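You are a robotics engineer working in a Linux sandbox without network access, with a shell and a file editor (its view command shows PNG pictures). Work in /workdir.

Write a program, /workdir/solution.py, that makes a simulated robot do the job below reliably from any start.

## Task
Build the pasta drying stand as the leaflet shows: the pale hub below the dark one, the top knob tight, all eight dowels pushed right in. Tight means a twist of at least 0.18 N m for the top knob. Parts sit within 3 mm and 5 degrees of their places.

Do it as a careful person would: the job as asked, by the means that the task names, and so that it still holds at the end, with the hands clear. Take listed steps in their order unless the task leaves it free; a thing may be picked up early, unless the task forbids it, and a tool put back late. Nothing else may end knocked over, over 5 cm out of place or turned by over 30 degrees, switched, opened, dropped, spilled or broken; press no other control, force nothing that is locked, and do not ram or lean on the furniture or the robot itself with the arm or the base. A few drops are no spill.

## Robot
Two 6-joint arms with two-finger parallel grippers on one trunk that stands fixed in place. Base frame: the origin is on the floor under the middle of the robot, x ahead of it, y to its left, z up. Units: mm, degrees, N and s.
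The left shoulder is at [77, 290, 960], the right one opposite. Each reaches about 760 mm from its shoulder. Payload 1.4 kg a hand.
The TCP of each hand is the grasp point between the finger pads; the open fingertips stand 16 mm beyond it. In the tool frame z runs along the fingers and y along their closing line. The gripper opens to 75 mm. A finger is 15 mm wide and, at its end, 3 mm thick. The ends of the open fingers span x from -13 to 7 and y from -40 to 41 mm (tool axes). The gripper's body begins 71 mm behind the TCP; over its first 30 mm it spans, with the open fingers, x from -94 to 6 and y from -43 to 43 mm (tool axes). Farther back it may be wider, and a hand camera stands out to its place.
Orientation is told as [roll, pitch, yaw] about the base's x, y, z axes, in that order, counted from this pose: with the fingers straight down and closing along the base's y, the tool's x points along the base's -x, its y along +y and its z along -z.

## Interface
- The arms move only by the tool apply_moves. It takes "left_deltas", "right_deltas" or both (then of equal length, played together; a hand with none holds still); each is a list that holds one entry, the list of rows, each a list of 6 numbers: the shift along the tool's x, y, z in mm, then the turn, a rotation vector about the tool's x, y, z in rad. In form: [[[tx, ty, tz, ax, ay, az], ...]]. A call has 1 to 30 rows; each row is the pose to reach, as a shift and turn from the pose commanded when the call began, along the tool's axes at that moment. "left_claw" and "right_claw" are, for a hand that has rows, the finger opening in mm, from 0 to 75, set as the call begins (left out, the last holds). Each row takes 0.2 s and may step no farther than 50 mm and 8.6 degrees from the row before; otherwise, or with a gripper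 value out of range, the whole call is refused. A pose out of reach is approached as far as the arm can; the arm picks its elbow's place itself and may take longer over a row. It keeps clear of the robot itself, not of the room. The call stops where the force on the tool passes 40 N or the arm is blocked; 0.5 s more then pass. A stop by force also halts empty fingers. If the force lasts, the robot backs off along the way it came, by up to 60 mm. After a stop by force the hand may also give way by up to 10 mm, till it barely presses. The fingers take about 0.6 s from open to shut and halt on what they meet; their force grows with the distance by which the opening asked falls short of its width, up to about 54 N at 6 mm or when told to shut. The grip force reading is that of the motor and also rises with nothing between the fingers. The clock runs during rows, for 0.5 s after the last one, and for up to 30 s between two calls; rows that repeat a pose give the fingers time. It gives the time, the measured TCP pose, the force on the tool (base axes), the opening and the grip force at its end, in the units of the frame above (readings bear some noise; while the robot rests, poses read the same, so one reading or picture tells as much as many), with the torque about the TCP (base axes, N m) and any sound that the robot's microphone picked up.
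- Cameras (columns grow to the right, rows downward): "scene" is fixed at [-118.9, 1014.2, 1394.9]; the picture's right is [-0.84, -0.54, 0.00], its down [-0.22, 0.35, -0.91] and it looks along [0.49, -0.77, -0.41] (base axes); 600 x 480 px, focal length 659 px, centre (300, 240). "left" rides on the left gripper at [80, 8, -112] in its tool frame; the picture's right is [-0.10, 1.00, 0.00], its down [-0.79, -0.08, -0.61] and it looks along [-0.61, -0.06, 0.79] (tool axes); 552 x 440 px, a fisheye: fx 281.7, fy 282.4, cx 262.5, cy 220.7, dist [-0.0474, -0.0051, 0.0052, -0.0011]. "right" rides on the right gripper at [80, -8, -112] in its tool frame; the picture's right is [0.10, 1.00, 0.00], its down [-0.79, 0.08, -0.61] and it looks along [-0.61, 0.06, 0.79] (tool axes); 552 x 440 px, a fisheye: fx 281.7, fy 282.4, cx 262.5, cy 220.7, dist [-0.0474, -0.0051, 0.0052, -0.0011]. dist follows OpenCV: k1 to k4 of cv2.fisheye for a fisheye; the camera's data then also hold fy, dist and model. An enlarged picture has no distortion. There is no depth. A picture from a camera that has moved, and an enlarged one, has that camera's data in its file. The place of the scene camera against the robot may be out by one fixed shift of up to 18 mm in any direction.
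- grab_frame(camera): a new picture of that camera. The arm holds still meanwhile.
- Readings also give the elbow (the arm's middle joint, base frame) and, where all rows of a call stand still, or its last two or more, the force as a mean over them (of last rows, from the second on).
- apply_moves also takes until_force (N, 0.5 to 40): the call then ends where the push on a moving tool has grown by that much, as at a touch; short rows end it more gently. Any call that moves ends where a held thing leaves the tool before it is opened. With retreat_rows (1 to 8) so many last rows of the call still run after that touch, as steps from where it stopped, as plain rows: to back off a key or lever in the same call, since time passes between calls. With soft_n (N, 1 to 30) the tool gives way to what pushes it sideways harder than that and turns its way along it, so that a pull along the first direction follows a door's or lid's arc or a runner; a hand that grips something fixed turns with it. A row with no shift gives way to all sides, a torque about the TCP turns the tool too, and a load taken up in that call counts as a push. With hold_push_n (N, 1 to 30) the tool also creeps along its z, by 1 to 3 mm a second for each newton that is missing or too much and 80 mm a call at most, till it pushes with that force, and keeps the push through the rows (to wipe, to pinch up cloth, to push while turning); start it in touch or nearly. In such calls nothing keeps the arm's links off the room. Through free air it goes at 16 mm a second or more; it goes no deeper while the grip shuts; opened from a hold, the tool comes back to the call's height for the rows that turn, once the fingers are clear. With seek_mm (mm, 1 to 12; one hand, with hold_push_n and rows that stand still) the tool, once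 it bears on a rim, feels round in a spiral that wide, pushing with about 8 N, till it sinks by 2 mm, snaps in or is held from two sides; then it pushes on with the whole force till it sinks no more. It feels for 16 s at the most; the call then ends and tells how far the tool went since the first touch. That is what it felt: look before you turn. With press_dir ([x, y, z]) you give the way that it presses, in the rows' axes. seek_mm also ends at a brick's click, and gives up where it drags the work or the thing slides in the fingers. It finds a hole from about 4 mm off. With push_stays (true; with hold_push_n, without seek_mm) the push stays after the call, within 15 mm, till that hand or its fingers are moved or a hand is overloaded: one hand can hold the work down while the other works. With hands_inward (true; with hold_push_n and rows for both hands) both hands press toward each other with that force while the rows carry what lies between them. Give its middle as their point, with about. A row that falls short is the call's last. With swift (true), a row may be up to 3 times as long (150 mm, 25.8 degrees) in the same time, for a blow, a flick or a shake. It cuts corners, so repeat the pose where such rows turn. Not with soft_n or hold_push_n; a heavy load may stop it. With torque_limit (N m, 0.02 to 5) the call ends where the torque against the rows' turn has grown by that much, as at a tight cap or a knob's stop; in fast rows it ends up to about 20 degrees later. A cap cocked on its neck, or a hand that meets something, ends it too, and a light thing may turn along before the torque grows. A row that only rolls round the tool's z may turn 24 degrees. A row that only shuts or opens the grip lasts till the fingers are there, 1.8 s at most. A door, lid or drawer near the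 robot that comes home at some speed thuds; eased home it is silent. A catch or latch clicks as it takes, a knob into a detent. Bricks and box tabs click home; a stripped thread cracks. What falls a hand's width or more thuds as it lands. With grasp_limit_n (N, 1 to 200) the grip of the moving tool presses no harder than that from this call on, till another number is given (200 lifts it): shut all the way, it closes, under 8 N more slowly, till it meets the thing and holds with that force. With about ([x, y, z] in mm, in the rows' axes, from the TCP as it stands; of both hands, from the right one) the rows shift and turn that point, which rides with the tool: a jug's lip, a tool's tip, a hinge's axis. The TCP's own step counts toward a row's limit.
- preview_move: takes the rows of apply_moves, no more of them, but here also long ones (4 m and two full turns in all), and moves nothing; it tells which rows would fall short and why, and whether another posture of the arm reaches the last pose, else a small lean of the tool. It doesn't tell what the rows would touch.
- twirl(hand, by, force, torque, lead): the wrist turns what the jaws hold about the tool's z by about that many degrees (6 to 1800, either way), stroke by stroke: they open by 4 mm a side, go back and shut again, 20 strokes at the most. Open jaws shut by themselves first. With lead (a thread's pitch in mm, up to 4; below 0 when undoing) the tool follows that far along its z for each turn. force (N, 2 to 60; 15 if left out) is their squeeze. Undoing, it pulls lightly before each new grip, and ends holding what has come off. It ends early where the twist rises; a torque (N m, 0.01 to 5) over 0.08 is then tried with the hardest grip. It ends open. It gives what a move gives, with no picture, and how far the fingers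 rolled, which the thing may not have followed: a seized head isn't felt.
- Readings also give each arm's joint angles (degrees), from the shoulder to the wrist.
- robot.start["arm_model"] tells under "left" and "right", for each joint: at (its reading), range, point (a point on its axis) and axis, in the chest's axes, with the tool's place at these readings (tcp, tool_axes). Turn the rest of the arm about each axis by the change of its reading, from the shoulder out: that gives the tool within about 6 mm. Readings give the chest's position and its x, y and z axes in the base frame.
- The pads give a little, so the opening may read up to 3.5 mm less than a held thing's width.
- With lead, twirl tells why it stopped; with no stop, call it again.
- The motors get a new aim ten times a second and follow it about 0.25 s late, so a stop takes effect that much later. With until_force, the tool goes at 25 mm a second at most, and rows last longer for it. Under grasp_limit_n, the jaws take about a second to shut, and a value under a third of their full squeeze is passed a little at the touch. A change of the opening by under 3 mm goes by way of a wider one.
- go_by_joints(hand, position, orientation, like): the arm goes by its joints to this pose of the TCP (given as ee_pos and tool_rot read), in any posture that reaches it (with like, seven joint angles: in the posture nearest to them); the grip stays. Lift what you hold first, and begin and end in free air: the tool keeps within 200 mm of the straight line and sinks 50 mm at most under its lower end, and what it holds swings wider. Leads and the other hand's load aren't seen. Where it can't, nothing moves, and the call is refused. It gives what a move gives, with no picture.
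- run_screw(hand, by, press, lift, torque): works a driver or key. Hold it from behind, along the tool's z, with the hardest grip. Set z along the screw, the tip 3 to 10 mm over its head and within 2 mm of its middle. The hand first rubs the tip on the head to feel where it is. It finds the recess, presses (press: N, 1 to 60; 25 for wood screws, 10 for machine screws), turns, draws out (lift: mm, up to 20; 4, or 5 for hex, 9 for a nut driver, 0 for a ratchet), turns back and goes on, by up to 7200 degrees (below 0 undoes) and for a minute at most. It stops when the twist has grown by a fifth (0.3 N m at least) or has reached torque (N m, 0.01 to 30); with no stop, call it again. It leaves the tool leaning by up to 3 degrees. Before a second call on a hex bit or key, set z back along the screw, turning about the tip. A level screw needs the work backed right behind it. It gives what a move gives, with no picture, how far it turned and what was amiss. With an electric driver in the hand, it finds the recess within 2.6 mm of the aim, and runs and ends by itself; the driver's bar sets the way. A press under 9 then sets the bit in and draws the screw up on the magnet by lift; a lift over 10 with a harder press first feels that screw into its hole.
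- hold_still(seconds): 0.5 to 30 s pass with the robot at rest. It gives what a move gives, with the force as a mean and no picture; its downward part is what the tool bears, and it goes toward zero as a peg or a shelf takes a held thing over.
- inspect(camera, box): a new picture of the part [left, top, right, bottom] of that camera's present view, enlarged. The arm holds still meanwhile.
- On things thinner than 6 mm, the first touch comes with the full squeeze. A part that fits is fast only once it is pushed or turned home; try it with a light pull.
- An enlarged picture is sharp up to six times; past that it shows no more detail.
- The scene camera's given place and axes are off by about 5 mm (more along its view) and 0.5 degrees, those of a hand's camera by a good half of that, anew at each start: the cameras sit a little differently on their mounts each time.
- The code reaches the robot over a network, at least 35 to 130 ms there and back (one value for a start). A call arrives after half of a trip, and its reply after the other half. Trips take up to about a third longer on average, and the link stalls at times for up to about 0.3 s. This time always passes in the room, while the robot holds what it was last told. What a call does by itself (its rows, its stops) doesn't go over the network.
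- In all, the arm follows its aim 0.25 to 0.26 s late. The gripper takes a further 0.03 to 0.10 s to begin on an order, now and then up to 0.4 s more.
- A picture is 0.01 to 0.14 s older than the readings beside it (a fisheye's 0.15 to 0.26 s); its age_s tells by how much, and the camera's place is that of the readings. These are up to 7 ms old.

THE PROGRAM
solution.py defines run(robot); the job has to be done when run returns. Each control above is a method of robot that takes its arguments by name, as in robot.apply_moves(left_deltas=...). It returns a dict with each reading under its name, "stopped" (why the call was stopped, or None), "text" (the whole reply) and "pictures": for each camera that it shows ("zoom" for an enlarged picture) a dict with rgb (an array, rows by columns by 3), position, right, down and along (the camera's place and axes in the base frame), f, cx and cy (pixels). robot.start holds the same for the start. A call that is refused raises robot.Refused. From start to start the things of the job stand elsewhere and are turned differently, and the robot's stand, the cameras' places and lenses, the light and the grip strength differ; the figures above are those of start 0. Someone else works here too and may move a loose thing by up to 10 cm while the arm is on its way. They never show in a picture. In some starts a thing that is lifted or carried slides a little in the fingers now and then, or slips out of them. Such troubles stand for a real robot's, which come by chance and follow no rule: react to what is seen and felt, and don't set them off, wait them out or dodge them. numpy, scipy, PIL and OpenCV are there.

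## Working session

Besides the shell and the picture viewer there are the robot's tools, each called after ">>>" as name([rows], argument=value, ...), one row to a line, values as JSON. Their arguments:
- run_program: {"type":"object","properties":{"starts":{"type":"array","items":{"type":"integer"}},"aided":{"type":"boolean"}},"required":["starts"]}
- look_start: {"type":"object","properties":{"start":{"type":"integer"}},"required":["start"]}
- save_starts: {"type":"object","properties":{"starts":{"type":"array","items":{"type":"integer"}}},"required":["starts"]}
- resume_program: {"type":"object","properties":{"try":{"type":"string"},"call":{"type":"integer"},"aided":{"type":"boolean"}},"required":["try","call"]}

Start 0 reads:
t: 0.0
left_ee_pos: [307.6, 126.5, 980.8]
left_tool_rot: [-1.0, -0.2, -0.4]
left_wrist_force: [0.6, -0.3, -0.7]
left_wrist_torque: [-0.02, 0.0, 0.0]
left_gripper_width: 74.9
left_gripper_force: 0.0
left_joint angles: [30.4, 14.1, 0.0, 88.4, 76.8, 89.2, 30.0]
left_elbow: [132.4, 256.0, 1215.8]
right_ee_pos: [260.3, -469.6, 979.0]
right_tool_rot: [0.2, -0.5, -0.2]
right_wrist_force: [0.3, -0.2, -0.5]
right_wrist_torque: [0.02, 0.01, 0.01]
right_gripper_width: 75.0
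right_gripper_force: 0.1
right_joint angles: [-35.0, 5.2, 0.0, 99.3, 75.2, 89.6, -34.7]
right_elbow: [97.6, -327.1, 1224.6]
chest position: [0.1, 0.1, 960.2]
chest axes: [[1.0, -0.0004, 0.0], [0.0004, 1.0, 0.0], [0.0, 0.0, 1.0]]
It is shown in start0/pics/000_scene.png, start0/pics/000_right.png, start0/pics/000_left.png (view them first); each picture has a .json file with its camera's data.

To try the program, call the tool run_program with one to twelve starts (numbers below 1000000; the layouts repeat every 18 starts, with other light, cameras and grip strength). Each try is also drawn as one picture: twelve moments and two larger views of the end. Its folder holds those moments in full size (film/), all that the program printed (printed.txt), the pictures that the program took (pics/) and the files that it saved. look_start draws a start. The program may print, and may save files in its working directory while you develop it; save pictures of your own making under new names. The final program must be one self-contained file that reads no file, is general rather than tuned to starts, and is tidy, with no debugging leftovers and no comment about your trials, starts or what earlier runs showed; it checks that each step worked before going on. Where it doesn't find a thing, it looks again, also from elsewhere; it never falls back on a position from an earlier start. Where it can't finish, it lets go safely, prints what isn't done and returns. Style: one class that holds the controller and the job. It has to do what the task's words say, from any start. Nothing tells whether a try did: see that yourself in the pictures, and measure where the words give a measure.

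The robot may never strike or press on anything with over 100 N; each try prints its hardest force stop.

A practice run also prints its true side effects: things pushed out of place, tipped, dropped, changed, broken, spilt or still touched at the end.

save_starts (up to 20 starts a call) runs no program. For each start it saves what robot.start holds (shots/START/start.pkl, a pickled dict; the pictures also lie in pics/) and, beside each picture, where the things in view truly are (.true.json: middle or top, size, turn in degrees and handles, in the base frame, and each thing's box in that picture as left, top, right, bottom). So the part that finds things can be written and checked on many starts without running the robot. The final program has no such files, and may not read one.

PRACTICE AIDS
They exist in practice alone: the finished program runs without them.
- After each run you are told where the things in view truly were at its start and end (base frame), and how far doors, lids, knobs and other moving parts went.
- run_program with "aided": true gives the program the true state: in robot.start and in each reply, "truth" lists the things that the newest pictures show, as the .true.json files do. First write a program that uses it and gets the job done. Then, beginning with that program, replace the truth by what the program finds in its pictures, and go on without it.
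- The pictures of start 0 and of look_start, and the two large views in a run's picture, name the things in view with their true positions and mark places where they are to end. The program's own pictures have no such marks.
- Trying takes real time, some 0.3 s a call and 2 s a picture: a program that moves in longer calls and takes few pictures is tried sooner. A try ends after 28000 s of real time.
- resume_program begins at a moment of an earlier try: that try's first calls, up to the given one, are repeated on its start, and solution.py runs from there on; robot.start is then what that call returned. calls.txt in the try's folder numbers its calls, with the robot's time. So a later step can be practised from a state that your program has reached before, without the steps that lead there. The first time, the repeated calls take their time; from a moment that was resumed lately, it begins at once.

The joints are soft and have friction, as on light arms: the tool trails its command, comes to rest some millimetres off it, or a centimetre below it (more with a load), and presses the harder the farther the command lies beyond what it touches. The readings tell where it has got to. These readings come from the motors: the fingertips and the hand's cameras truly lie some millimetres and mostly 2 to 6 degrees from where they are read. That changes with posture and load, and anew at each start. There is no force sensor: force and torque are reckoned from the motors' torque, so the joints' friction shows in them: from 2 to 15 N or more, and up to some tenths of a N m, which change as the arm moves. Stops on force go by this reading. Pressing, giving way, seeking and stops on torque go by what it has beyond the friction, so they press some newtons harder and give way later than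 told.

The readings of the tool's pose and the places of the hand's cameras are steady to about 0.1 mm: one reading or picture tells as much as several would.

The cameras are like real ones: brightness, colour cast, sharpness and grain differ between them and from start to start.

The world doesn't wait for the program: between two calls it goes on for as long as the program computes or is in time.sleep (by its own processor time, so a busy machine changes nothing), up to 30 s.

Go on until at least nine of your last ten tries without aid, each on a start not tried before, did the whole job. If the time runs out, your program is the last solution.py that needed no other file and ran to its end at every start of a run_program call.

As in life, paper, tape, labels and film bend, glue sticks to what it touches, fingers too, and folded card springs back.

```bash
cd /workdir; ls -laR . | head -50; cat start0/pics/*.json; nproc; free -g; python3 -V; pip list 2>/dev/null
```

```text
.:
total 16
drwxr-xr-x  4 agent agent 4096 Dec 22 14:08 .
drwxr-xr-x 22 root  root  4096 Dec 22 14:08 ..
drwxr-xr-x  2 agent agent 4096 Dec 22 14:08 pics
drwxr-xr-x  3 agent agent 4096 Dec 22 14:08 start0

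./pics:
total 8
drwxr-xr-x 2 agent agent 4096 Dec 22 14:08 .
drwxr-xr-x 4 agent agent 4096 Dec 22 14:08 ..

./start0:
total 12
drwxr-xr-x 3 agent agent 4096 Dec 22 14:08 .
drwxr-xr-x 4 agent agent 4096 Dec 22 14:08 ..
drwxr-xr-x 2 agent agent 4096 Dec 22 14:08 pics

./start0/pics:
total 1000
drwxr-xr-x 2 agent agent   4096 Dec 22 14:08 .
drwxr-xr-x 3 agent agent   4096 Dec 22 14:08 ..
-rw-r--r-- 1 agent agent    275 Jan  1  1970 000_left.json
-rw-r--r-- 1 agent agent 299155 Jan  1  1970 000_left.png
-rw-r--r-- 1 agent agent    273 Jan  1  1970 000_right.json
-rw-r--r-- 1 agent agent 294149 Jan  1  1970 000_right.png
-rw-r--r-- 1 agent agent    199 Jan  1  1970 000_scene.json
-rw-r--r-- 1 agent agent 403003 Jan  1  1970 000_scene.png
{"position": [227.6, 137.3, 1093.7], "right": [0.1049, 0.9943, -0.0164], "down": [0.7842, -0.0726, 0.6163], "along": [0.6116, -0.0776, -0.7874], "f": 281.7, "cx": 262.5, "cy": 220.7, "fy": 282.4, "dist": [-0.0474, -0.0051, 0.0052, -0.0011], "model": "fisheye", "age_s": 0.24}{"position": [179.2, -478.1, 1089.2], "right": [-0.0926, 0.9957, 0.0034], "down": [0.7815, 0.0705, 0.62], "along": [0.6171, 0.0601, -0.7846], "f": 281.7, "cx": 262.5, "cy": 220.7, "fy": 282.4, "dist": [-0.0474, -0.0051, 0.0052, -0.0011], "model": "fisheye", "age_s": 0.236}{"position": [-118.9, 1014.2, 1394.9], "right": [-0.8437, -0.5368, 0.0], "down": [-0.2207, 0.3469, -0.9115], "along": [0.4894, -0.7691, -0.4112], "f": 659.4, "cx": 300.0, "cy": 240.0, "age_s": 0.042}2
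               total        used        free      shared  buff/cache   available
Mem:               3           0           3           0           0           3
Swap:              0           0           0
Python 3.13.15
```

View /workdir/start0/pics/000_scene.png

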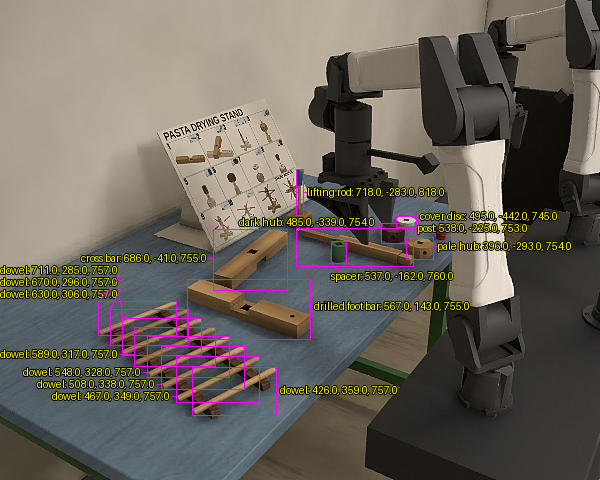

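View /workdir/start0/pics/000_right.png

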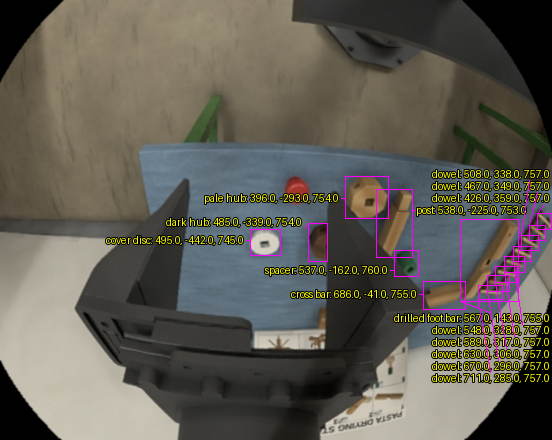

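View /workdir/start0/pics/000_left.png

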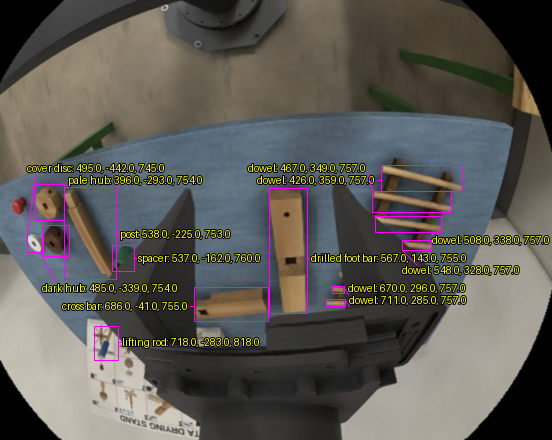

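>>> save_starts(starts=[0,1,2,3,4,5,6,7,8,9,10,11,12,13,14,15,16,17])

```text
shots/0: start.pkl, pics/000_scene.true.json, pics/000_right.true.json, pics/000_left.true.json
shots/1: start.pkl, pics/000_scene.true.json, pics/000_right.true.json, pics/000_left.true.json
shots/2: start.pkl, pics/000_scene.true.json, pics/000_right.true.json, pics/000_left.true.json
shots/3: start.pkl, pics/000_scene.true.json, pics/000_right.true.json, pics/000_left.true.json
shots/4: start.pkl, pics/000_scene.true.json, pics/000_right.true.json, pics/000_left.true.json
shots/5: start.pkl, pics/000_scene.true.json, pics/000_right.true.json, pics/000_left.true.json
shots/6: start.pkl, pics/000_scene.true.json, pics/000_right.true.json, pics/000_left.true.json
shots/7: start.pkl, pics/000_scene.true.json, pics/000_right.true.json, pics/000_left.true.json
shots/8: start.pkl, pics/000_scene.true.json, pics/000_right.true.json, pics/000_left.true.json
shots/9: start.pkl, pics/000_scene.true.json, pics/000_right.true.json, pics/000_left.true.json
shots/10: start.pkl, pics/000_scene.true.json, pics/000_right.true.json, pics/000_left.true.json
shots/11: start.pkl, pics/000_scene.true.json, pics/000_right.true.json, pics/000_left.true.json
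shots/12: start.pkl, pics/000_scene.true.json, pics/000_right.true.json, pics/000_left.true.json
shots/13: start.pkl, pics/000_scene.true.json, pics/000_right.true.json, pics/000_left.true.json
shots/14: start.pkl, pics/000_scene.true.json, pics/000_right.true.json, pics/000_left.true.json
shots/15: start.pkl, pics/000_scene.true.json, pics/000_right.true.json, pics/000_left.true.json
shots/16: start.pkl, pics/000_scene.true.json, pics/000_right.true.json, pics/000_left.true.json
shots/17: start.pkl, pics/000_scene.true.json, pics/000_right.true.json, pics/000_left.true.json
```

```bash
cd /workdir; mkdir -p v; python3 -c "
import cv2, numpy as np
ims=[cv2.imread(f'shots/{i}/pics/000_scene.png') for i in range(18)]
for k in range(3):
    m=np.vstack([np.hstack(ims[6*k:6*k+3]),np.hstack(ims[6*k+3:6*k+6])])
    cv2.imwrite(f'v/sc{k}.png',m)
"
python3 - <<'E'
import json
for i in range(18):
    T={}
    for c in ['scene','left','right']:
        for t in json.load(open(f'/workdir/shots/{i}/pics/000_{c}.true.json'))['things']:
            T[(t['name'],tuple(t['centre']))]=t
    print('--',i)
    ds=[t for t in T.values() if t['name']=='dowel']
    ds.sort(key=lambda t:t['centre'][0])
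    print('; '.join(f"{t['name']} {[int(a) for a in t['centre']]} y{t['yaw']:.0f} {[int(a) for a in t['size']]}" for t in list(T.values()) if t['name']!='dowel'))
    print('   dowels',len(ds),ds[0]['centre'],ds[-1]['centre'],ds[0]['yaw'],ds[0]['size'])
E
```

```text
-- 0
drilled foot bar [567, 143, 755] y-180 [260, 44, 30]; cross bar [686, -41, 755] y-83 [260, 44, 30]; post [538, -225, 753] y-91 [26, 26, 307]; lifting rod [718, -283, 818] y-176 [16, 16, 140]; pale hub [396, -293, 754] y-86 [56, 56, 28]; dark hub [485, -339, 754] y-63 [56, 56, 28]; spacer [537, -162, 760] y55 [31, 31, 40]; cover disc [495, -442, 745] y15 [46, 46, 10]
   dowels 8 [426.0, 359.0, 757.0] [711.0, 285.0, 757.0] 165.0 [10.0, 10.0, 160.0]
-- 1
drilled foot bar [657, 210, 755] y7 [260, 44, 30]; cross bar [436, 95, 755] y-71 [260, 44, 30]; post [498, -89, 753] y-96 [26, 26, 307]; lifting rod [561, -275, 818] y-165 [16, 16, 140]; pale hub [367, -268, 754] y-178 [56, 56, 28]; dark hub [476, -239, 754] y100 [56, 56, 28]; spacer [400, -342, 760] y-50 [31, 31, 40]; cover disc [601, -187, 745] y124 [46, 46, 10]
   dowels 8 [349.0, 386.0, 757.0] [641.0, 423.0, 757.0] -173.0 [10.0, 10.0, 160.0]
-- 2
drilled foot bar [547, 51, 755] y-115 [260, 44, 30]; cross bar [501, 231, 755] y3 [260, 44, 30]; post [587, -155, 753] y-76 [26, 26, 307]; lifting rod [503, -366, 818] y-149 [16, 16, 140]; pale hub [392, -294, 754] y171 [56, 56, 28]; dark hub [512, -270, 754] y-60 [56, 56, 28]; spacer [383, -64, 760] y-140 [31, 31, 40]; cover disc [653, -380, 745] y57 [46, 46, 10]
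   dowels 8 [398.0, 394.0, 757.0] [690.0, 425.0, 757.0] -174.0 [10.0, 10.0, 160.0]
-- 3
drilled foot bar [442, 62, 755] y168 [260, 44, 30]; cross bar [540, 191, 755] y-178 [260, 44, 30]; post [527, -168, 753] y-85 [26, 26, 307]; lifting rod [498, -385, 818] y-143 [16, 16, 140]; pale hub [360, -260, 754] y176 [56, 56, 28]; dark hub [460, -286, 754] y-110 [56, 56, 28]; spacer [538, -57, 760] y47 [31, 31, 40]; cover disc [552, -274, 745] y-120 [46, 46, 10]
   dowels 8 [416.0, 400.0, 757.0] [709.0, 372.0, 757.0] 175.0 [10.0, 10.0, 160.0]
-- 4
drilled foot bar [323, 139, 755] y105 [260, 44, 30]; cross bar [614, 360, 755] y84 [260, 44, 30]; post [377, -78, 753] y-104 [26, 26, 307]; lifting rod [480, -221, 818] y165 [16, 16, 140]; pale hub [268, -206, 754] y115 [56, 56, 28]; dark hub [368, -236, 754] y83 [56, 56, 28]; spacer [479, 147, 760] y-103 [31, 31, 40]; cover disc [491, -309, 745] y165 [46, 46, 10]
   dowels 8 [252.0, 469.0, 757.0] [546.0, 461.0, 757.0] 179.0 [10.0, 10.0, 160.0]
-- 5
drilled foot bar [428, -43, 755] y-178 [260, 44, 30]; cross bar [359, 132, 755] y-103 [260, 44, 30]; post [421, -124, 753] y-92 [26, 26, 307]; lifting rod [451, -319, 818] y-166 [16, 16, 140]; pale hub [296, -216, 754] y-161 [56, 56, 28]; dark hub [444, -207, 754] y-89 [56, 56, 28]; spacer [311, -306, 760] y-117 [31, 31, 40]; cover disc [435, -425, 745] y147 [46, 46, 10]
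   dowels 8 [291.0, 411.0, 757.0] [579.0, 467.0, 757.0] -169.0 [10.0, 10.0, 160.0]
-- 6
drilled foot bar [357, 34, 755] y108 [260, 44, 30]; cross bar [626, 103, 755] y-19 [260, 44, 30]; post [465, -153, 753] y-90 [26, 26, 307]; lifting rod [547, -321, 818] y144 [16, 16, 140]; pale hub [296, -240, 754] y-87 [56, 56, 28]; dark hub [448, -312, 754] y-99 [56, 56, 28]; spacer [638, -79, 760] y-158 [31, 31, 40]; cover disc [504, -34, 745] y109 [46, 46, 10]
   dowels 8 [446.0, 384.0, 757.0] [710.0, 256.0, 757.0] 154.0 [10.0, 10.0, 160.0]
-- 7
drilled foot bar [385, 23, 755] y-39 [260, 44, 30]; cross bar [647, 41, 755] y-64 [260, 44, 30]; post [408, -153, 753] y-84 [26, 26, 307]; lifting rod [488, -349, 818] y175 [16, 16, 140]; pale hub [312, -293, 754] y79 [56, 56, 28]; dark hub [427, -240, 754] y-122 [56, 56, 28]; spacer [351, -376, 760] y-87 [31, 31, 40]; cover disc [516, -230, 745] y-168 [46, 46, 10]
   dowels 8 [294.0, 286.0, 757.0] [568.0, 394.0, 757.0] -159.0 [10.0, 10.0, 160.0]
-- 8
drilled foot bar [373, 22, 755] y88 [260, 44, 30]; cross bar [631, 76, 755] y-114 [260, 44, 30]; post [465, -166, 753] y-86 [26, 26, 307]; lifting rod [530, -349, 818] y-169 [16, 16, 140]; pale hub [379, -247, 754] y-94 [56, 56, 28]; dark hub [471, -268, 754] y-101 [56, 56, 28]; spacer [491, 4, 760] y-138 [31, 31, 40]; cover disc [585, -464, 745] y66 [46, 46, 10]
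   dowels 8 [386.0, 361.0, 757.0] [679.0, 393.0, 757.0] -174.0 [10.0, 10.0, 160.0]
-- 9
drilled foot bar [607, 104, 755] y115 [260, 44, 30]; cross bar [354, 108, 755] y50 [260, 44, 30]; post [395, -182, 753] y-87 [26, 26, 307]; lifting rod [531, -313, 818] y171 [16, 16, 140]; pale hub [239, -254, 754] y-107 [56, 56, 28]; dark hub [366, -305, 754] y-78 [56, 56, 28]; spacer [493, 46, 760] y155 [31, 31, 40]; cover disc [419, -56, 745] y90 [46, 46, 10]
   dowels 8 [249.0, 341.0, 757.0] [521.0, 454.0, 757.0] -157.0 [10.0, 10.0, 160.0]
-- 10
drilled foot bar [485, -80, 755] y8 [260, 44, 30]; cross bar [579, 78, 755] y175 [260, 44, 30]; post [401, -236, 753] y-89 [26, 26, 307]; lifting rod [458, -413, 818] y165 [16, 16, 140]; pale hub [248, -351, 754] y-64 [56, 56, 28]; dark hub [379, -319, 754] y-98 [56, 56, 28]; spacer [545, -324, 760] y136 [31, 31, 40]; cover disc [356, -409, 745] y67 [46, 46, 10]
   dowels 8 [252.0, 272.0, 757.0] [517.0, 399.0, 757.0] -154.0 [10.0, 10.0, 160.0]
-- 11
drilled foot bar [476, 99, 755] y-59 [260, 44, 30]; cross bar [595, 278, 755] y174 [260, 44, 30]; post [503, -106, 753] y-76 [26, 26, 307]; lifting rod [570, -278, 818] y179 [16, 16, 140]; pale hub [375, -232, 754] y-169 [56, 56, 28]; dark hub [479, -227, 754] y8 [56, 56, 28]; spacer [543, -355, 760] y-16 [31, 31, 40]; cover disc [667, -256, 745] y36 [46, 46, 10]
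   dowels 8 [376.0, 415.0, 757.0] [670.0, 412.0, 757.0] 179.0 [10.0, 10.0, 160.0]
-- 12
drilled foot bar [645, 80, 755] y-166 [260, 44, 30]; cross bar [510, 205, 755] y-9 [260, 44, 30]; post [513, -182, 753] y-92 [26, 26, 307]; lifting rod [569, -326, 818] y-141 [16, 16, 140]; pale hub [335, -289, 754] y106 [56, 56, 28]; dark hub [463, -268, 754] y-96 [56, 56, 28]; spacer [408, 81, 760] y-166 [31, 31, 40]; cover disc [537, -53, 745] y-101 [46, 46, 10]
   dowels 8 [334.0, 366.0, 757.0] [628.0, 369.0, 757.0] -179.0 [10.0, 10.0, 160.0]
-- 13
drilled foot bar [515, 151, 755] y32 [260, 44, 30]; cross bar [325, 94, 755] y80 [260, 44, 30]; post [417, -107, 753] y-91 [26, 26, 307]; lifting rod [583, -283, 818] y150 [16, 16, 140]; pale hub [312, -201, 754] y141 [56, 56, 28]; dark hub [451, -207, 754] y34 [56, 56, 28]; spacer [511, -21, 760] y-110 [31, 31, 40]; cover disc [590, -31, 745] y155 [46, 46, 10]
   dowels 8 [381.0, 413.0, 757.0] [669.0, 470.0, 757.0] -169.0 [10.0, 10.0, 160.0]
-- 14
drilled foot bar [493, -77, 755] y71 [260, 44, 30]; cross bar [455, 130, 755] y7 [260, 44, 30]; post [532, -260, 753] y-86 [26, 26, 307]; lifting rod [586, -332, 818] y164 [16, 16, 140]; pale hub [332, -381, 754] y-58 [56, 56, 28]; dark hub [433, -390, 754] y-107 [56, 56, 28]; spacer [488, -520, 760] y-27 [31, 31, 40]; cover disc [353, -177, 745] y44 [46, 46, 10]
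   dowels 8 [342.0, 305.0, 757.0] [636.0, 284.0, 757.0] 176.0 [10.0, 10.0, 160.0]
-- 15
drilled foot bar [364, -76, 755] y-86 [260, 44, 30]; cross bar [518, -54, 755] y-96 [260, 44, 30]; post [413, -257, 753] y-95 [26, 26, 307]; lifting rod [573, -334, 818] y142 [16, 16, 140]; pale hub [293, -365, 754] y-10 [56, 56, 28]; dark hub [401, -361, 754] y-43 [56, 56, 28]; spacer [655, -258, 760] y47 [31, 31, 40]; cover disc [522, -492, 745] y34 [46, 46, 10]
   dowels 8 [421.0, 171.0, 757.0] [708.0, 235.0, 757.0] -167.0 [10.0, 10.0, 160.0]
-- 16
drilled foot bar [534, -100, 755] y-8 [260, 44, 30]; cross bar [461, 114, 755] y-3 [260, 44, 30]; post [462, -205, 753] y-77 [26, 26, 307]; lifting rod [532, -461, 818] y169 [16, 16, 140]; pale hub [291, -400, 754] y77 [56, 56, 28]; dark hub [409, -301, 754] y99 [56, 56, 28]; spacer [476, -383, 760] y65 [31, 31, 40]; cover disc [295, -103, 745] y-86 [46, 46, 10]
   dowels 8 [354.0, 275.0, 757.0] [640.0, 342.0, 757.0] -167.0 [10.0, 10.0, 160.0]
-- 17
drilled foot bar [351, 187, 755] y-16 [260, 44, 30]; cross bar [579, 191, 755] y-90 [260, 44, 30]; post [374, -61, 753] y-88 [26, 26, 307]; lifting rod [437, -268, 818] y-176 [16, 16, 140]; pale hub [325, -250, 754] y-88 [56, 56, 28]; dark hub [394, -160, 754] y-87 [56, 56, 28]; spacer [276, -156, 760] y130 [31, 31, 40]; cover disc [337, 15, 745] y-121 [46, 46, 10]
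   dowels 8 [330.0, 520.0, 757.0] [619.0, 466.0, 757.0] 170.0 [10.0, 10.0, 160.0]
```

View /workdir/v/sc0.png

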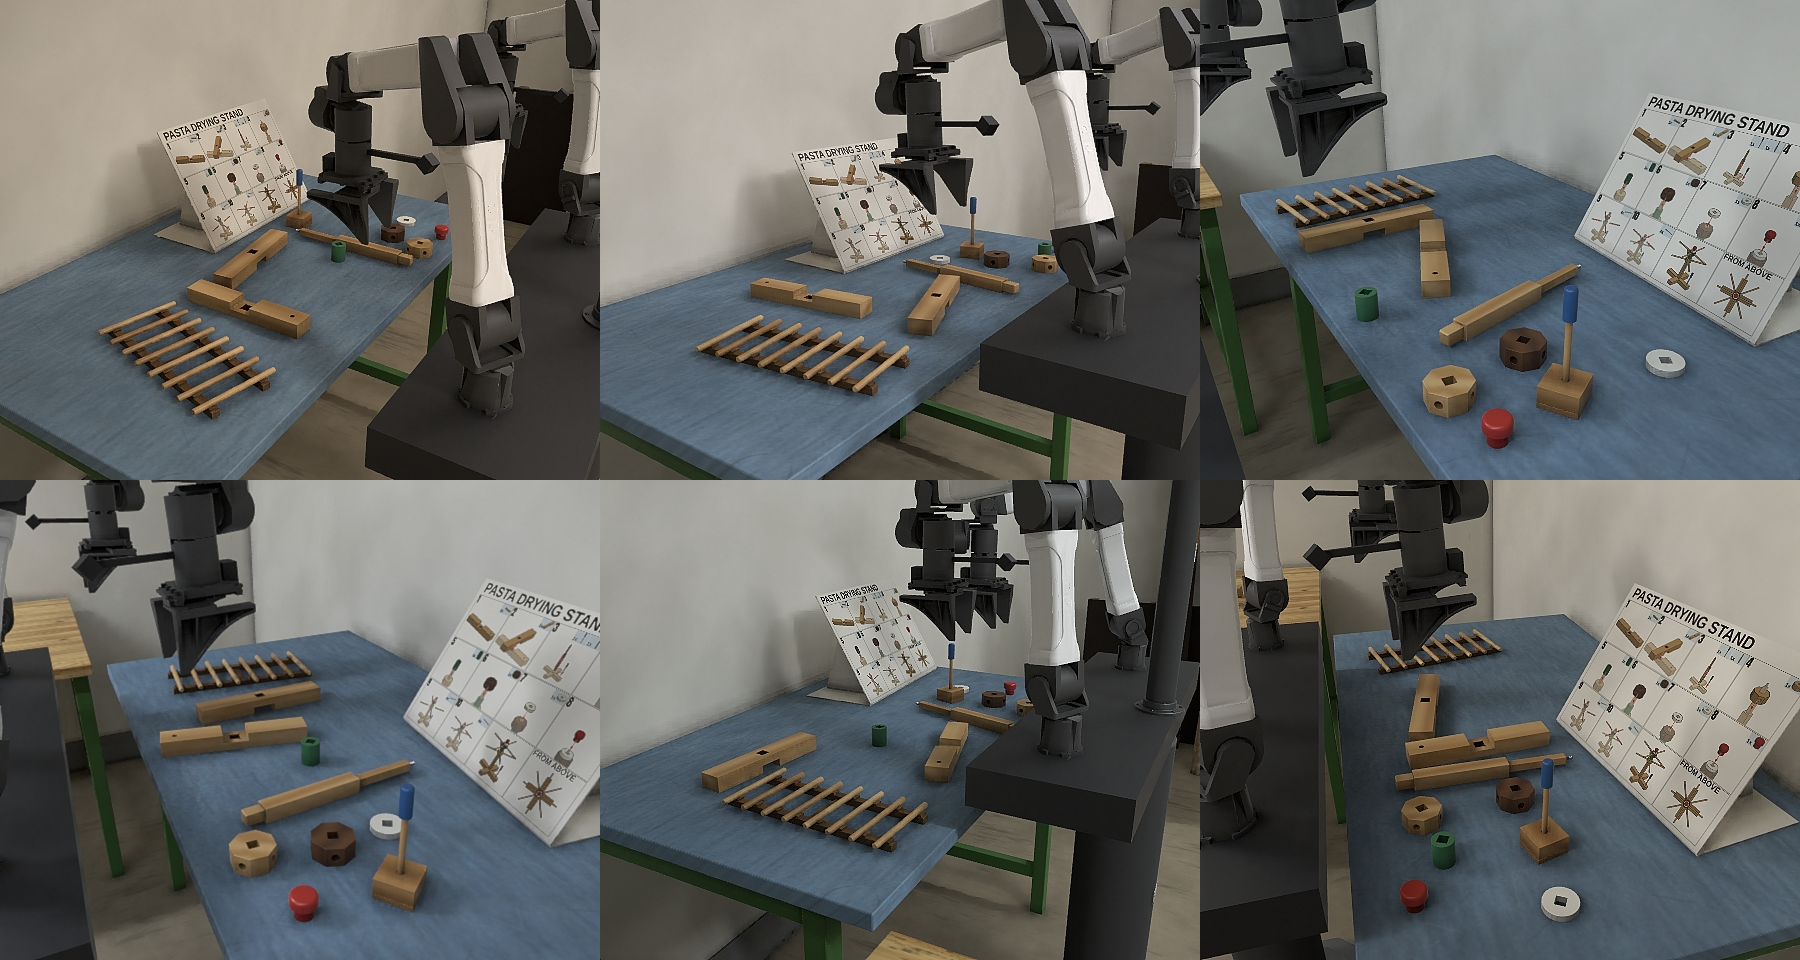

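View /workdir/v/sc1.png

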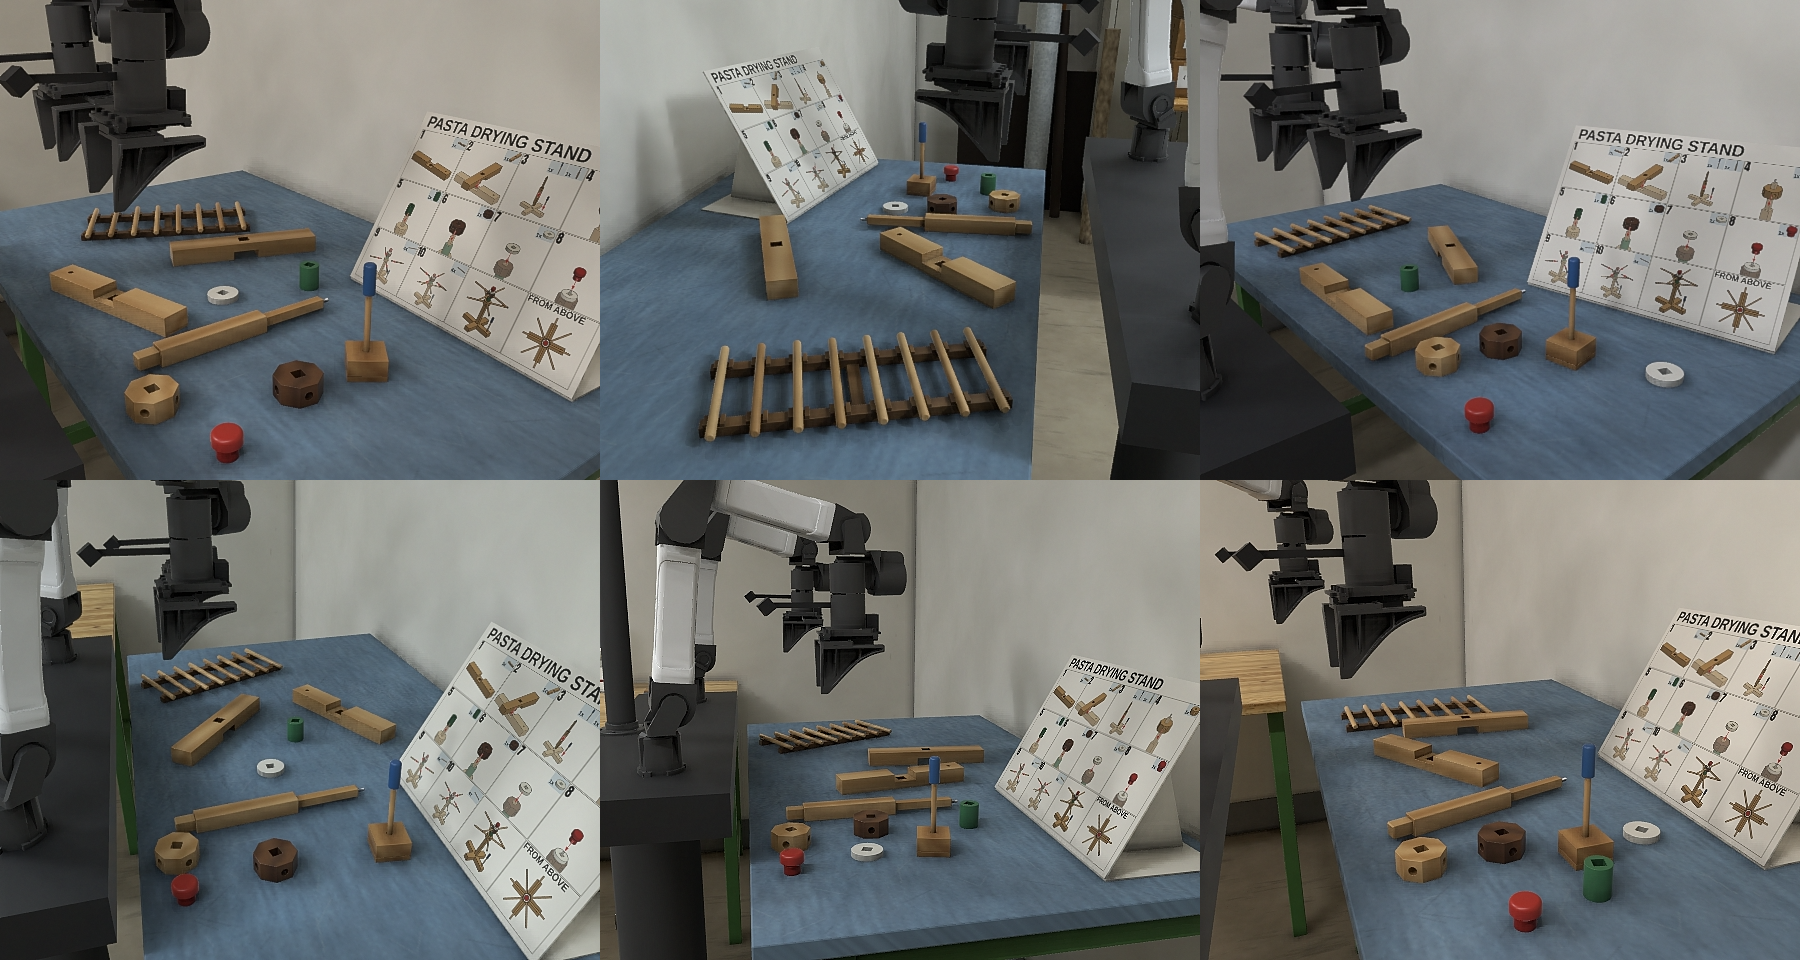

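View /workdir/v/sc2.png

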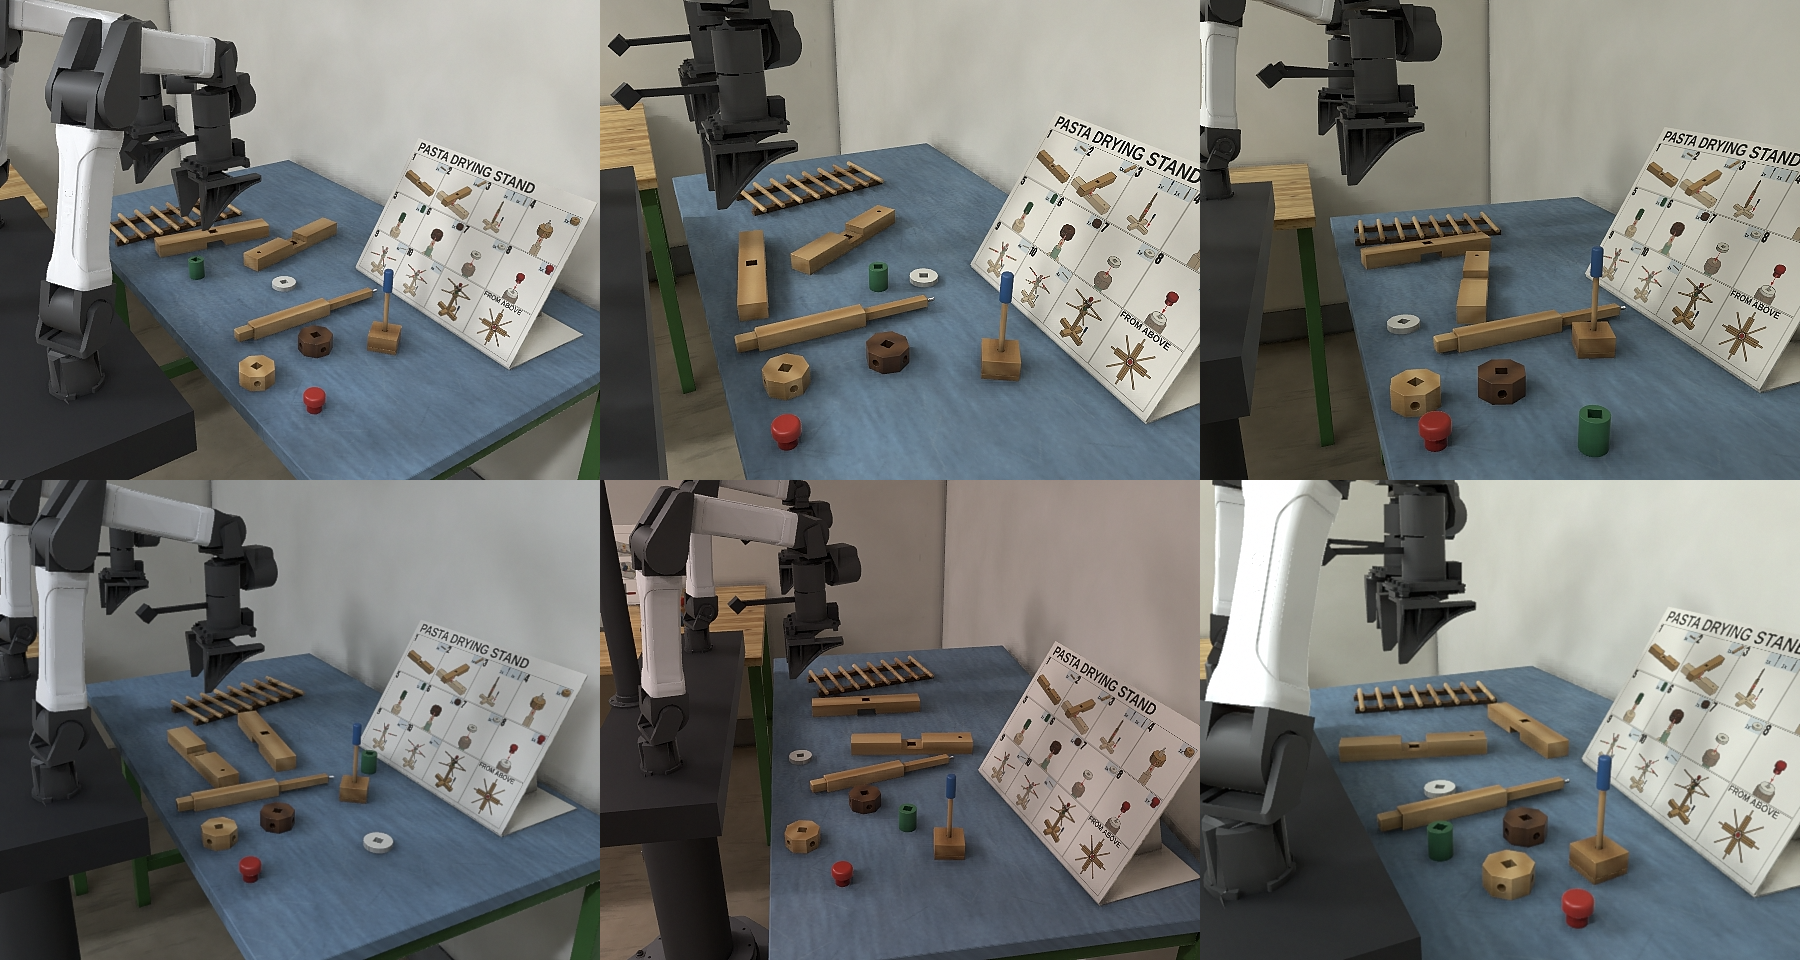

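```bash
cd /workdir; cat > solution.py <<'E'
import numpy as np, cv2, pickle
def run(robot):
    print([a for a in dir(robot) if not a.startswith('_')])
    p=robot.start['pictures']['scene']
    boxes=[[370,90,600,350],[420,100,540,200],[480,110,600,210],[400,150,520,250],[480,170,600,270],[380,200,500,300],[460,230,580,330]]
    for b in boxes:
        r=robot.inspect(camera='scene',box=b)
        z=r['pictures']['zoom']
        print(r.keys(), z['rgb'].shape, {k:v for k,v in z.items() if k!='rgb'})
        print(r['text'])
E
python3 - <<'E'
import json,numpy as np
for i in range(18):
    d=json.load(open(f'/workdir/shots/{i}/pics/000_scene.json'))
    print(i,d['position'],d['along'],d['f'])
E
```

```text
0 [-118.9, 1014.2, 1394.9] [0.4894, -0.7691, -0.4112] 659.4
1 [-182.4, 1107.4, 1179.0] [0.5534, -0.7958, -0.2458] 659.4
2 [135.4, -780.4, 1165.0] [0.5076, 0.7735, -0.3795] 582.9
3 [183.4, -805.8, 1195.7] [0.3717, 0.8267, -0.4223] 555.1
4 [-183.8, 1275.0, 1220.3] [0.4504, -0.8359, -0.3137] 659.4
5 [227.8, -872.8, 1262.9] [0.2424, 0.8409, -0.4839] 546.0
6 [47.7, -857.5, 1179.8] [0.5536, 0.7507, -0.3605] 653.2
7 [260.1, 913.9, 1161.0] [0.1967, -0.9005, -0.3877] 640.0
8 [-29.4, -874.7, 1159.2] [0.6056, 0.7273, -0.323] 619.6
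9 [225.3, -897.0, 1266.0] [0.2398, 0.8635, -0.4437] 575.0
10 [187.4, -1320.4, 1134.0] [0.2218, 0.9515, -0.2132] 659.4
11 [249.2, -840.8, 1098.1] [0.3406, 0.8973, -0.2808] 587.4
12 [-88.1, -1040.9, 1388.9] [0.5078, 0.7458, -0.4311] 659.4
13 [211.2, -815.1, 1245.8] [0.3518, 0.8245, -0.4433] 588.3
14 [231.0, -956.8, 1109.8] [0.3114, 0.9021, -0.2989] 576.0
15 [-15.8, -1250.6, 1331.9] [0.4276, 0.8161, -0.3888] 659.4
16 [309.2, -1342.0, 1419.2] [0.1432, 0.8888, -0.4353] 659.4
17 [58.6, -771.3, 1126.3] [0.4007, 0.8604, -0.3149] 578.4
```

>>> run_program(starts=[2])

```text
start 2: the program ran to its end; ended at 0 s after 7 calls; force stops 0; side effects: none; picture: runs/002_start2/film.png
truly, at the start (base frame, mm): drilled foot bar middle [547.0, 51.0, 755.0], turned -115.0 degrees; cross bar middle [501.0, 231.0, 755.0], turned 3.0 degrees; post middle [587.0, -155.0, 753.0], turned -76.0 degrees; lifting rod middle [503.0, -366.0, 818.0], turned -149.0 degrees; pale hub middle [392.0, -294.0, 754.0], turned 171.0 degrees; dowel middle [398.0, 394.0, 757.0], turned -174.0 degrees; dowel middle [440.0, 398.0, 757.0], turned -174.0 degrees; dowel middle [481.0, 403.0, 757.0], turned -174.0 degrees; dowel middle [523.0, 407.0, 757.0], turned -174.0 degrees; dark hub middle [512.0, -270.0, 754.0], turned -60.0 degrees; dowel middle [565.0, 412.0, 757.0], turned -174.0 degrees; dowel middle [607.0, 416.0, 757.0], turned -174.0 degrees; dowel middle [649.0, 420.0, 757.0], turned -174.0 degrees; dowel middle [690.0, 425.0, 757.0], turned -174.0 degrees; spacer middle [383.0, -64.0, 760.0], turned -140.0 degrees; cover disc middle [653.0, -380.0, 745.0], turned 57.0 degrees
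truly, at the end (base frame, mm): drilled foot bar middle [547.0, 51.0, 755.0], turned -115.0 degrees; cross bar middle [501.0, 231.0, 755.0], turned 3.0 degrees; post middle [587.0, -155.0, 753.0], turned -76.0 degrees; lifting rod middle [503.0, -366.0, 818.0], turned -149.0 degrees; pale hub middle [392.0, -294.0, 754.0], turned 171.0 degrees; dowel middle [398.0, 394.0, 757.0], turned -174.0 degrees; dowel middle [440.0, 398.0, 757.0], turned -174.0 degrees; dowel middle [481.0, 403.0, 757.0], turned -174.0 degrees; dowel middle [523.0, 407.0, 757.0], turned -174.0 degrees; dark hub middle [512.0, -270.0, 754.0], turned -60.0 degrees; dowel middle [565.0, 412.0, 757.0], turned -174.0 degrees; dowel middle [607.0, 416.0, 757.0], turned -174.0 degrees; dowel middle [649.0, 420.0, 757.0], turned -174.0 degrees; dowel middle [690.0, 425.0, 757.0], turned -174.0 degrees; spacer middle [383.0, -64.0, 760.0], turned -140.0 degrees; cover disc middle [653.0, -380.0, 745.0], turned 57.0 degrees
0.2082, -0.3173, -0.9252]), 'along': array([ 0.5076,  0.7735, -0.3795]), 'f': 1076.1, 'cx': 46.2, 'cy': 276.9, 'age_s': 0.029}
1.85 times; it has an f, cx and cy of its own
dict_keys(['stopped', 'text', '4.80 times; it has an f, cx and cy of its own', 'pictures']) (480, 600, 3) {'position': array([ 135.4, -780.4, 1165. ]), 'right': array([ 0.8361, -0.5486,  0.    ]), 'down': array([-0.2082, -0.3173, -0.9252]), 'along': array([ 0.5076,  0.7735, -0.3795]), 'f': 2797.7, 'cx': -564.0, 'cy': 672.0, 'age_s': 0.032}
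4.80 times; it has an f, cx and cy of its own
dict_keys(['stopped', 'text', '4.80 times; it has an f, cx and cy of its own', 'pictures']) (480, 600, 3) {'position': array([ 135.4, -780.4, 1165. ]), 'right': array([ 0.8361, -0.5486,  0.    ]), 'down': array([-0.2082, -0.3173, -0.9252]), 'along': array([ 0.5076,  0.7735, -0.3795]), 'f': 2797.7, 'cx': -840.0, 'cy': 624.0, 'age_s': 0.025}
4.80 times; it has an f, cx and cy of its own
dict_keys(['stopped', 'text', '4.80 times; it has an f, cx and cy of its own', 'pictures']) (480, 600, 3) {'position': array([ 135.4, -780.4, 1165. ]), 'right': array([ 0.8361, -0.5486,  0.    ]), 'down': array([-0.2082, -0.3173, -0.9252]), 'along': array([ 0.5076,  0.7735, -0.3795]), 'f': 2797.7, 'cx': -468.0, 'cy': 432.0, 'age_s': 0.028}
4.80 times; it has an f, cx and cy of its own
dict_keys(['stopped', 'text', '4.80 times; it has an f, cx and cy of its own', 'pictures']) (480, 600, 3) {'position': array([ 135.4, -780.4, 1165. ]), 'right': array([ 0.8361, -0.5486,  0.    ]), 'down': array([-0.2082, -0.3173, -0.9252]), 'along': array([ 0.5076,  0.7735, -0.3795]), 'f': 2797.7, 'cx': -840.0, 'cy': 336.0, 'age_s': 0.031}
4.80 times; it has an f, cx and cy of its own
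dict_keys(['stopped', 'text', '4.80 times; it has an f, cx and cy of its own', 'pictures']) (480, 600, 3) {'position': array([ 135.4, -780.4, 1165. ]), 'right': array([ 0.8361, -0.5486,  0.    ]), 'down': array([-0.2082, -0.3173, -0.9252]), 'along': array([ 0.5076,  0.7735, -0.3795]), 'f': 2797.7, 'cx': -372.0, 'cy': 192.0, 'age_s': 0.034}
4.80 times; it has an f, cx and cy of its own
dict_keys(['stopped', 'text', '4.80 times; it has an f, cx and cy of its own', 'pictures']) (480, 600, 3) {'position': array([ 135.4, -780.4, 1165. ]), 'right': array([ 0.8361, -0.5486,  0.    ]), 'down': array([-0.2082, -0.3173, -0.9252]), 'along': array([ 0.5076,  0.7735, -0.3795]), 'f': 2797.7, 'cx': -756.0, 'cy': 48.0, 'age_s': 0.037}
4.80 times; it has an f, cx and cy of its own
```

```bash
cd /workdir; ls -R runs/002_start2 | head -50; cat runs/002_start2/calls.txt; head -c 1500 runs/002_start2/printed.txt; cat > solution.py <<'E'
import numpy as np, cv2, pickle
def run(robot):
    p=robot.start['pictures']['scene']
    big=np.zeros((480*6,600*6,3),np.uint8)
    for x in (320,410,500):
      for y in (120,200,280):
        r=robot.inspect(camera='scene',box=[x,y,x+100,y+80])
        z=r['pictures']['zoom']
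        big[y*6:y*6+480,x*6:x*6+600]=z['rgb']
    for x in (40,140,240,340):
      for y in (200,280,360):
        if x==340 and y<300: continue
        r=robot.inspect(camera='scene',box=[x,y,x+100,y+80])
        z=r['pictures']['zoom']
        big[y*6:y*6+480,x*6:x*6+600]=z['rgb']
    cv2.imwrite('big8.png',big[:,:,::-1])
E
```

```text
runs/002_start2:
calls.txt
film
film.png
pics
printed.txt
solution.py

runs/002_start2/film:
00_0s.png
01_0s.png
02_0s.png
03_0s.png
04_0s.png
05_0s.png
06_0s.png
07_0s.png
08_0s.png
09_0s.png
10_0s.png
11_0s.png

runs/002_start2/pics:
000_left.json
000_left.png
000_right.json
000_right.png
000_scene.json
000_scene.png
001_zoom.json
001_zoom.png
002_zoom.json
002_zoom.png
003_zoom.json
003_zoom.png
004_zoom.json
004_zoom.png
005_zoom.json
005_zoom.png
006_zoom.json
006_zoom.png
007_zoom.json
007_zoom.png
1 0.1 s inspect
2 0.1 s inspect
3 0.2 s inspect
4 0.3 s inspect
5 0.3 s inspect
6 0.4 s inspect
7 0.5 s inspect
['Refused', 'start']
dict_keys(['stopped', 'text', '1.85 times; it has an f, cx and cy of its own', 'pictures']) (480, 600, 3) {'position': array([ 135.4, -780.4, 1165. ]), 'right': array([ 0.8361, -0.5486,  0.    ]), 'down': array([-0.2082, -0.3173, -0.9252]), 'along': array([ 0.5076,  0.7735, -0.3795]), 'f': 1076.1, 'cx': 46.2, 'cy': 276.9, 'age_s': 0.029}
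1.85 times; it has an f, cx and cy of its own
dict_keys(['stopped', 'text', '4.80 times; it has an f, cx and cy of its own', 'pictures']) (480, 600, 3) {'position': array([ 135.4, -780.4, 1165. ]), 'right': array([ 0.8361, -0.5486,  0.    ]), 'down': array([-0.2082, -0.3173, -0.9252]), 'along': array([ 0.5076,  0.7735, -0.3795]), 'f': 2797.7, 'cx': -564.0, 'cy': 672.0, 'age_s': 0.032}
4.80 times; it has an f, cx and cy of its own
dict_keys(['stopped', 'text', '4.80 times; it has an f, cx and cy of its own', 'pictures']) (480, 600, 3) {'position': array([ 135.4, -780.4, 1165. ]), 'right': array([ 0.8361, -0.5486,  0.    ]), 'down': array([-0.2082, -0.3173, -0.9252]), 'along': array([ 0.5076,  0.7735, -0.3795]), 'f': 2797.7, 'cx': -840.0, 'cy': 624.0, 'age_s': 0.025}
4.80 times; it has an f, cx and cy of its own
dict_keys(['stopped', 'text', '4.80 times; it has an f, cx and cy of its own', 'pictures']) (480, 600, 3) {'position': array([ 135.4, -780.4, 1165. ]), 'right': array([ 0.8361, -0.5486,  0.    ]), 'down': array([-0.2082, -0.3173, -0.9252]), 'along': array([ 0.5076,  0.7735, -0.3795]), 'f': 2797.7, 'cx': -468.0, 'cy'
```

>>> run_program(starts=[8])

```text
start 8: the program ran to its end; ended at 3 s after 19 calls; force stops 0; side effects: none; picture: runs/003_start8/film.png
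truly, at the start (base frame, mm): drilled foot bar middle [373.0, 22.0, 755.0], turned 88.0 degrees; cross bar middle [631.0, 76.0, 755.0], turned -114.0 degrees; post middle [465.0, -166.0, 753.0], turned -86.0 degrees; lifting rod middle [530.0, -349.0, 818.0], turned -169.0 degrees; pale hub middle [379.0, -247.0, 754.0], turned -94.0 degrees; dowel middle [386.0, 361.0, 757.0], turned -174.0 degrees; dowel middle [428.0, 365.0, 757.0], turned -174.0 degrees; dowel middle [470.0, 370.0, 757.0], turned -174.0 degrees; dowel middle [512.0, 375.0, 757.0], turned -174.0 degrees; dark hub middle [471.0, -268.0, 754.0], turned -101.0 degrees; dowel middle [553.0, 379.0, 757.0], turned -174.0 degrees; dowel middle [595.0, 384.0, 757.0], turned -174.0 degrees; dowel middle [637.0, 389.0, 757.0], turned -174.0 degrees; dowel middle [679.0, 393.0, 757.0], turned -174.0 degrees; spacer middle [491.0, 4.0, 760.0], turned -138.0 degrees; cover disc middle [585.0, -464.0, 745.0], turned 66.0 degrees
truly, at the end (base frame, mm): drilled foot bar middle [373.0, 22.0, 755.0], turned 88.0 degrees; cross bar middle [631.0, 76.0, 755.0], turned -114.0 degrees; post middle [465.0, -166.0, 753.0], turned -86.0 degrees; lifting rod middle [530.0, -349.0, 818.0], turned -169.0 degrees; pale hub middle [379.0, -247.0, 754.0], turned -94.0 degrees; dowel middle [386.0, 361.0, 757.0], turned -174.0 degrees; dowel middle [428.0, 365.0, 757.0], turned -174.0 degrees; dowel middle [470.0, 370.0, 757.0], turned -174.0 degrees; dowel middle [512.0, 375.0, 757.0], turned -174.0 degrees; dark hub middle [471.0, -268.0, 754.0], turned -101.0 degrees; dowel middle [553.0, 379.0, 757.0], turned -174.0 degrees; dowel middle [595.0, 384.0, 757.0], turned -174.0 degrees; dowel middle [637.0, 389.0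, 757.0], turned -174.0 degrees; dowel middle [679.0, 393.0, 757.0], turned -174.0 degrees; spacer middle [491.0, 4.0, 760.0], turned -138.0 degrees; cover disc middle [585.0, -464.0, 745.0], turned 66.0 degrees
```

```bash
cd /workdir; find . -name big8.png; python3 -c "
import cv2, numpy as np
b=cv2.imread('runs/003_start8/big8.png')
src=np.float32([[373,126],[600,148],[577,352],[327,284]])*6
dst=np.float32([[20,20],[1900,20],[1900,1500],[20,1500]])
w=cv2.warpPerspective(b,cv2.getPerspectiveTransform(src,dst),(1950,1530),flags=cv2.INTER_CUBIC)
cv2.imwrite('v/leaf.png',w)
cv2.imwrite('v/parts.png',b[1200:2640,240:2640])
"
```

```text
./runs/003_start8/big8.png
```

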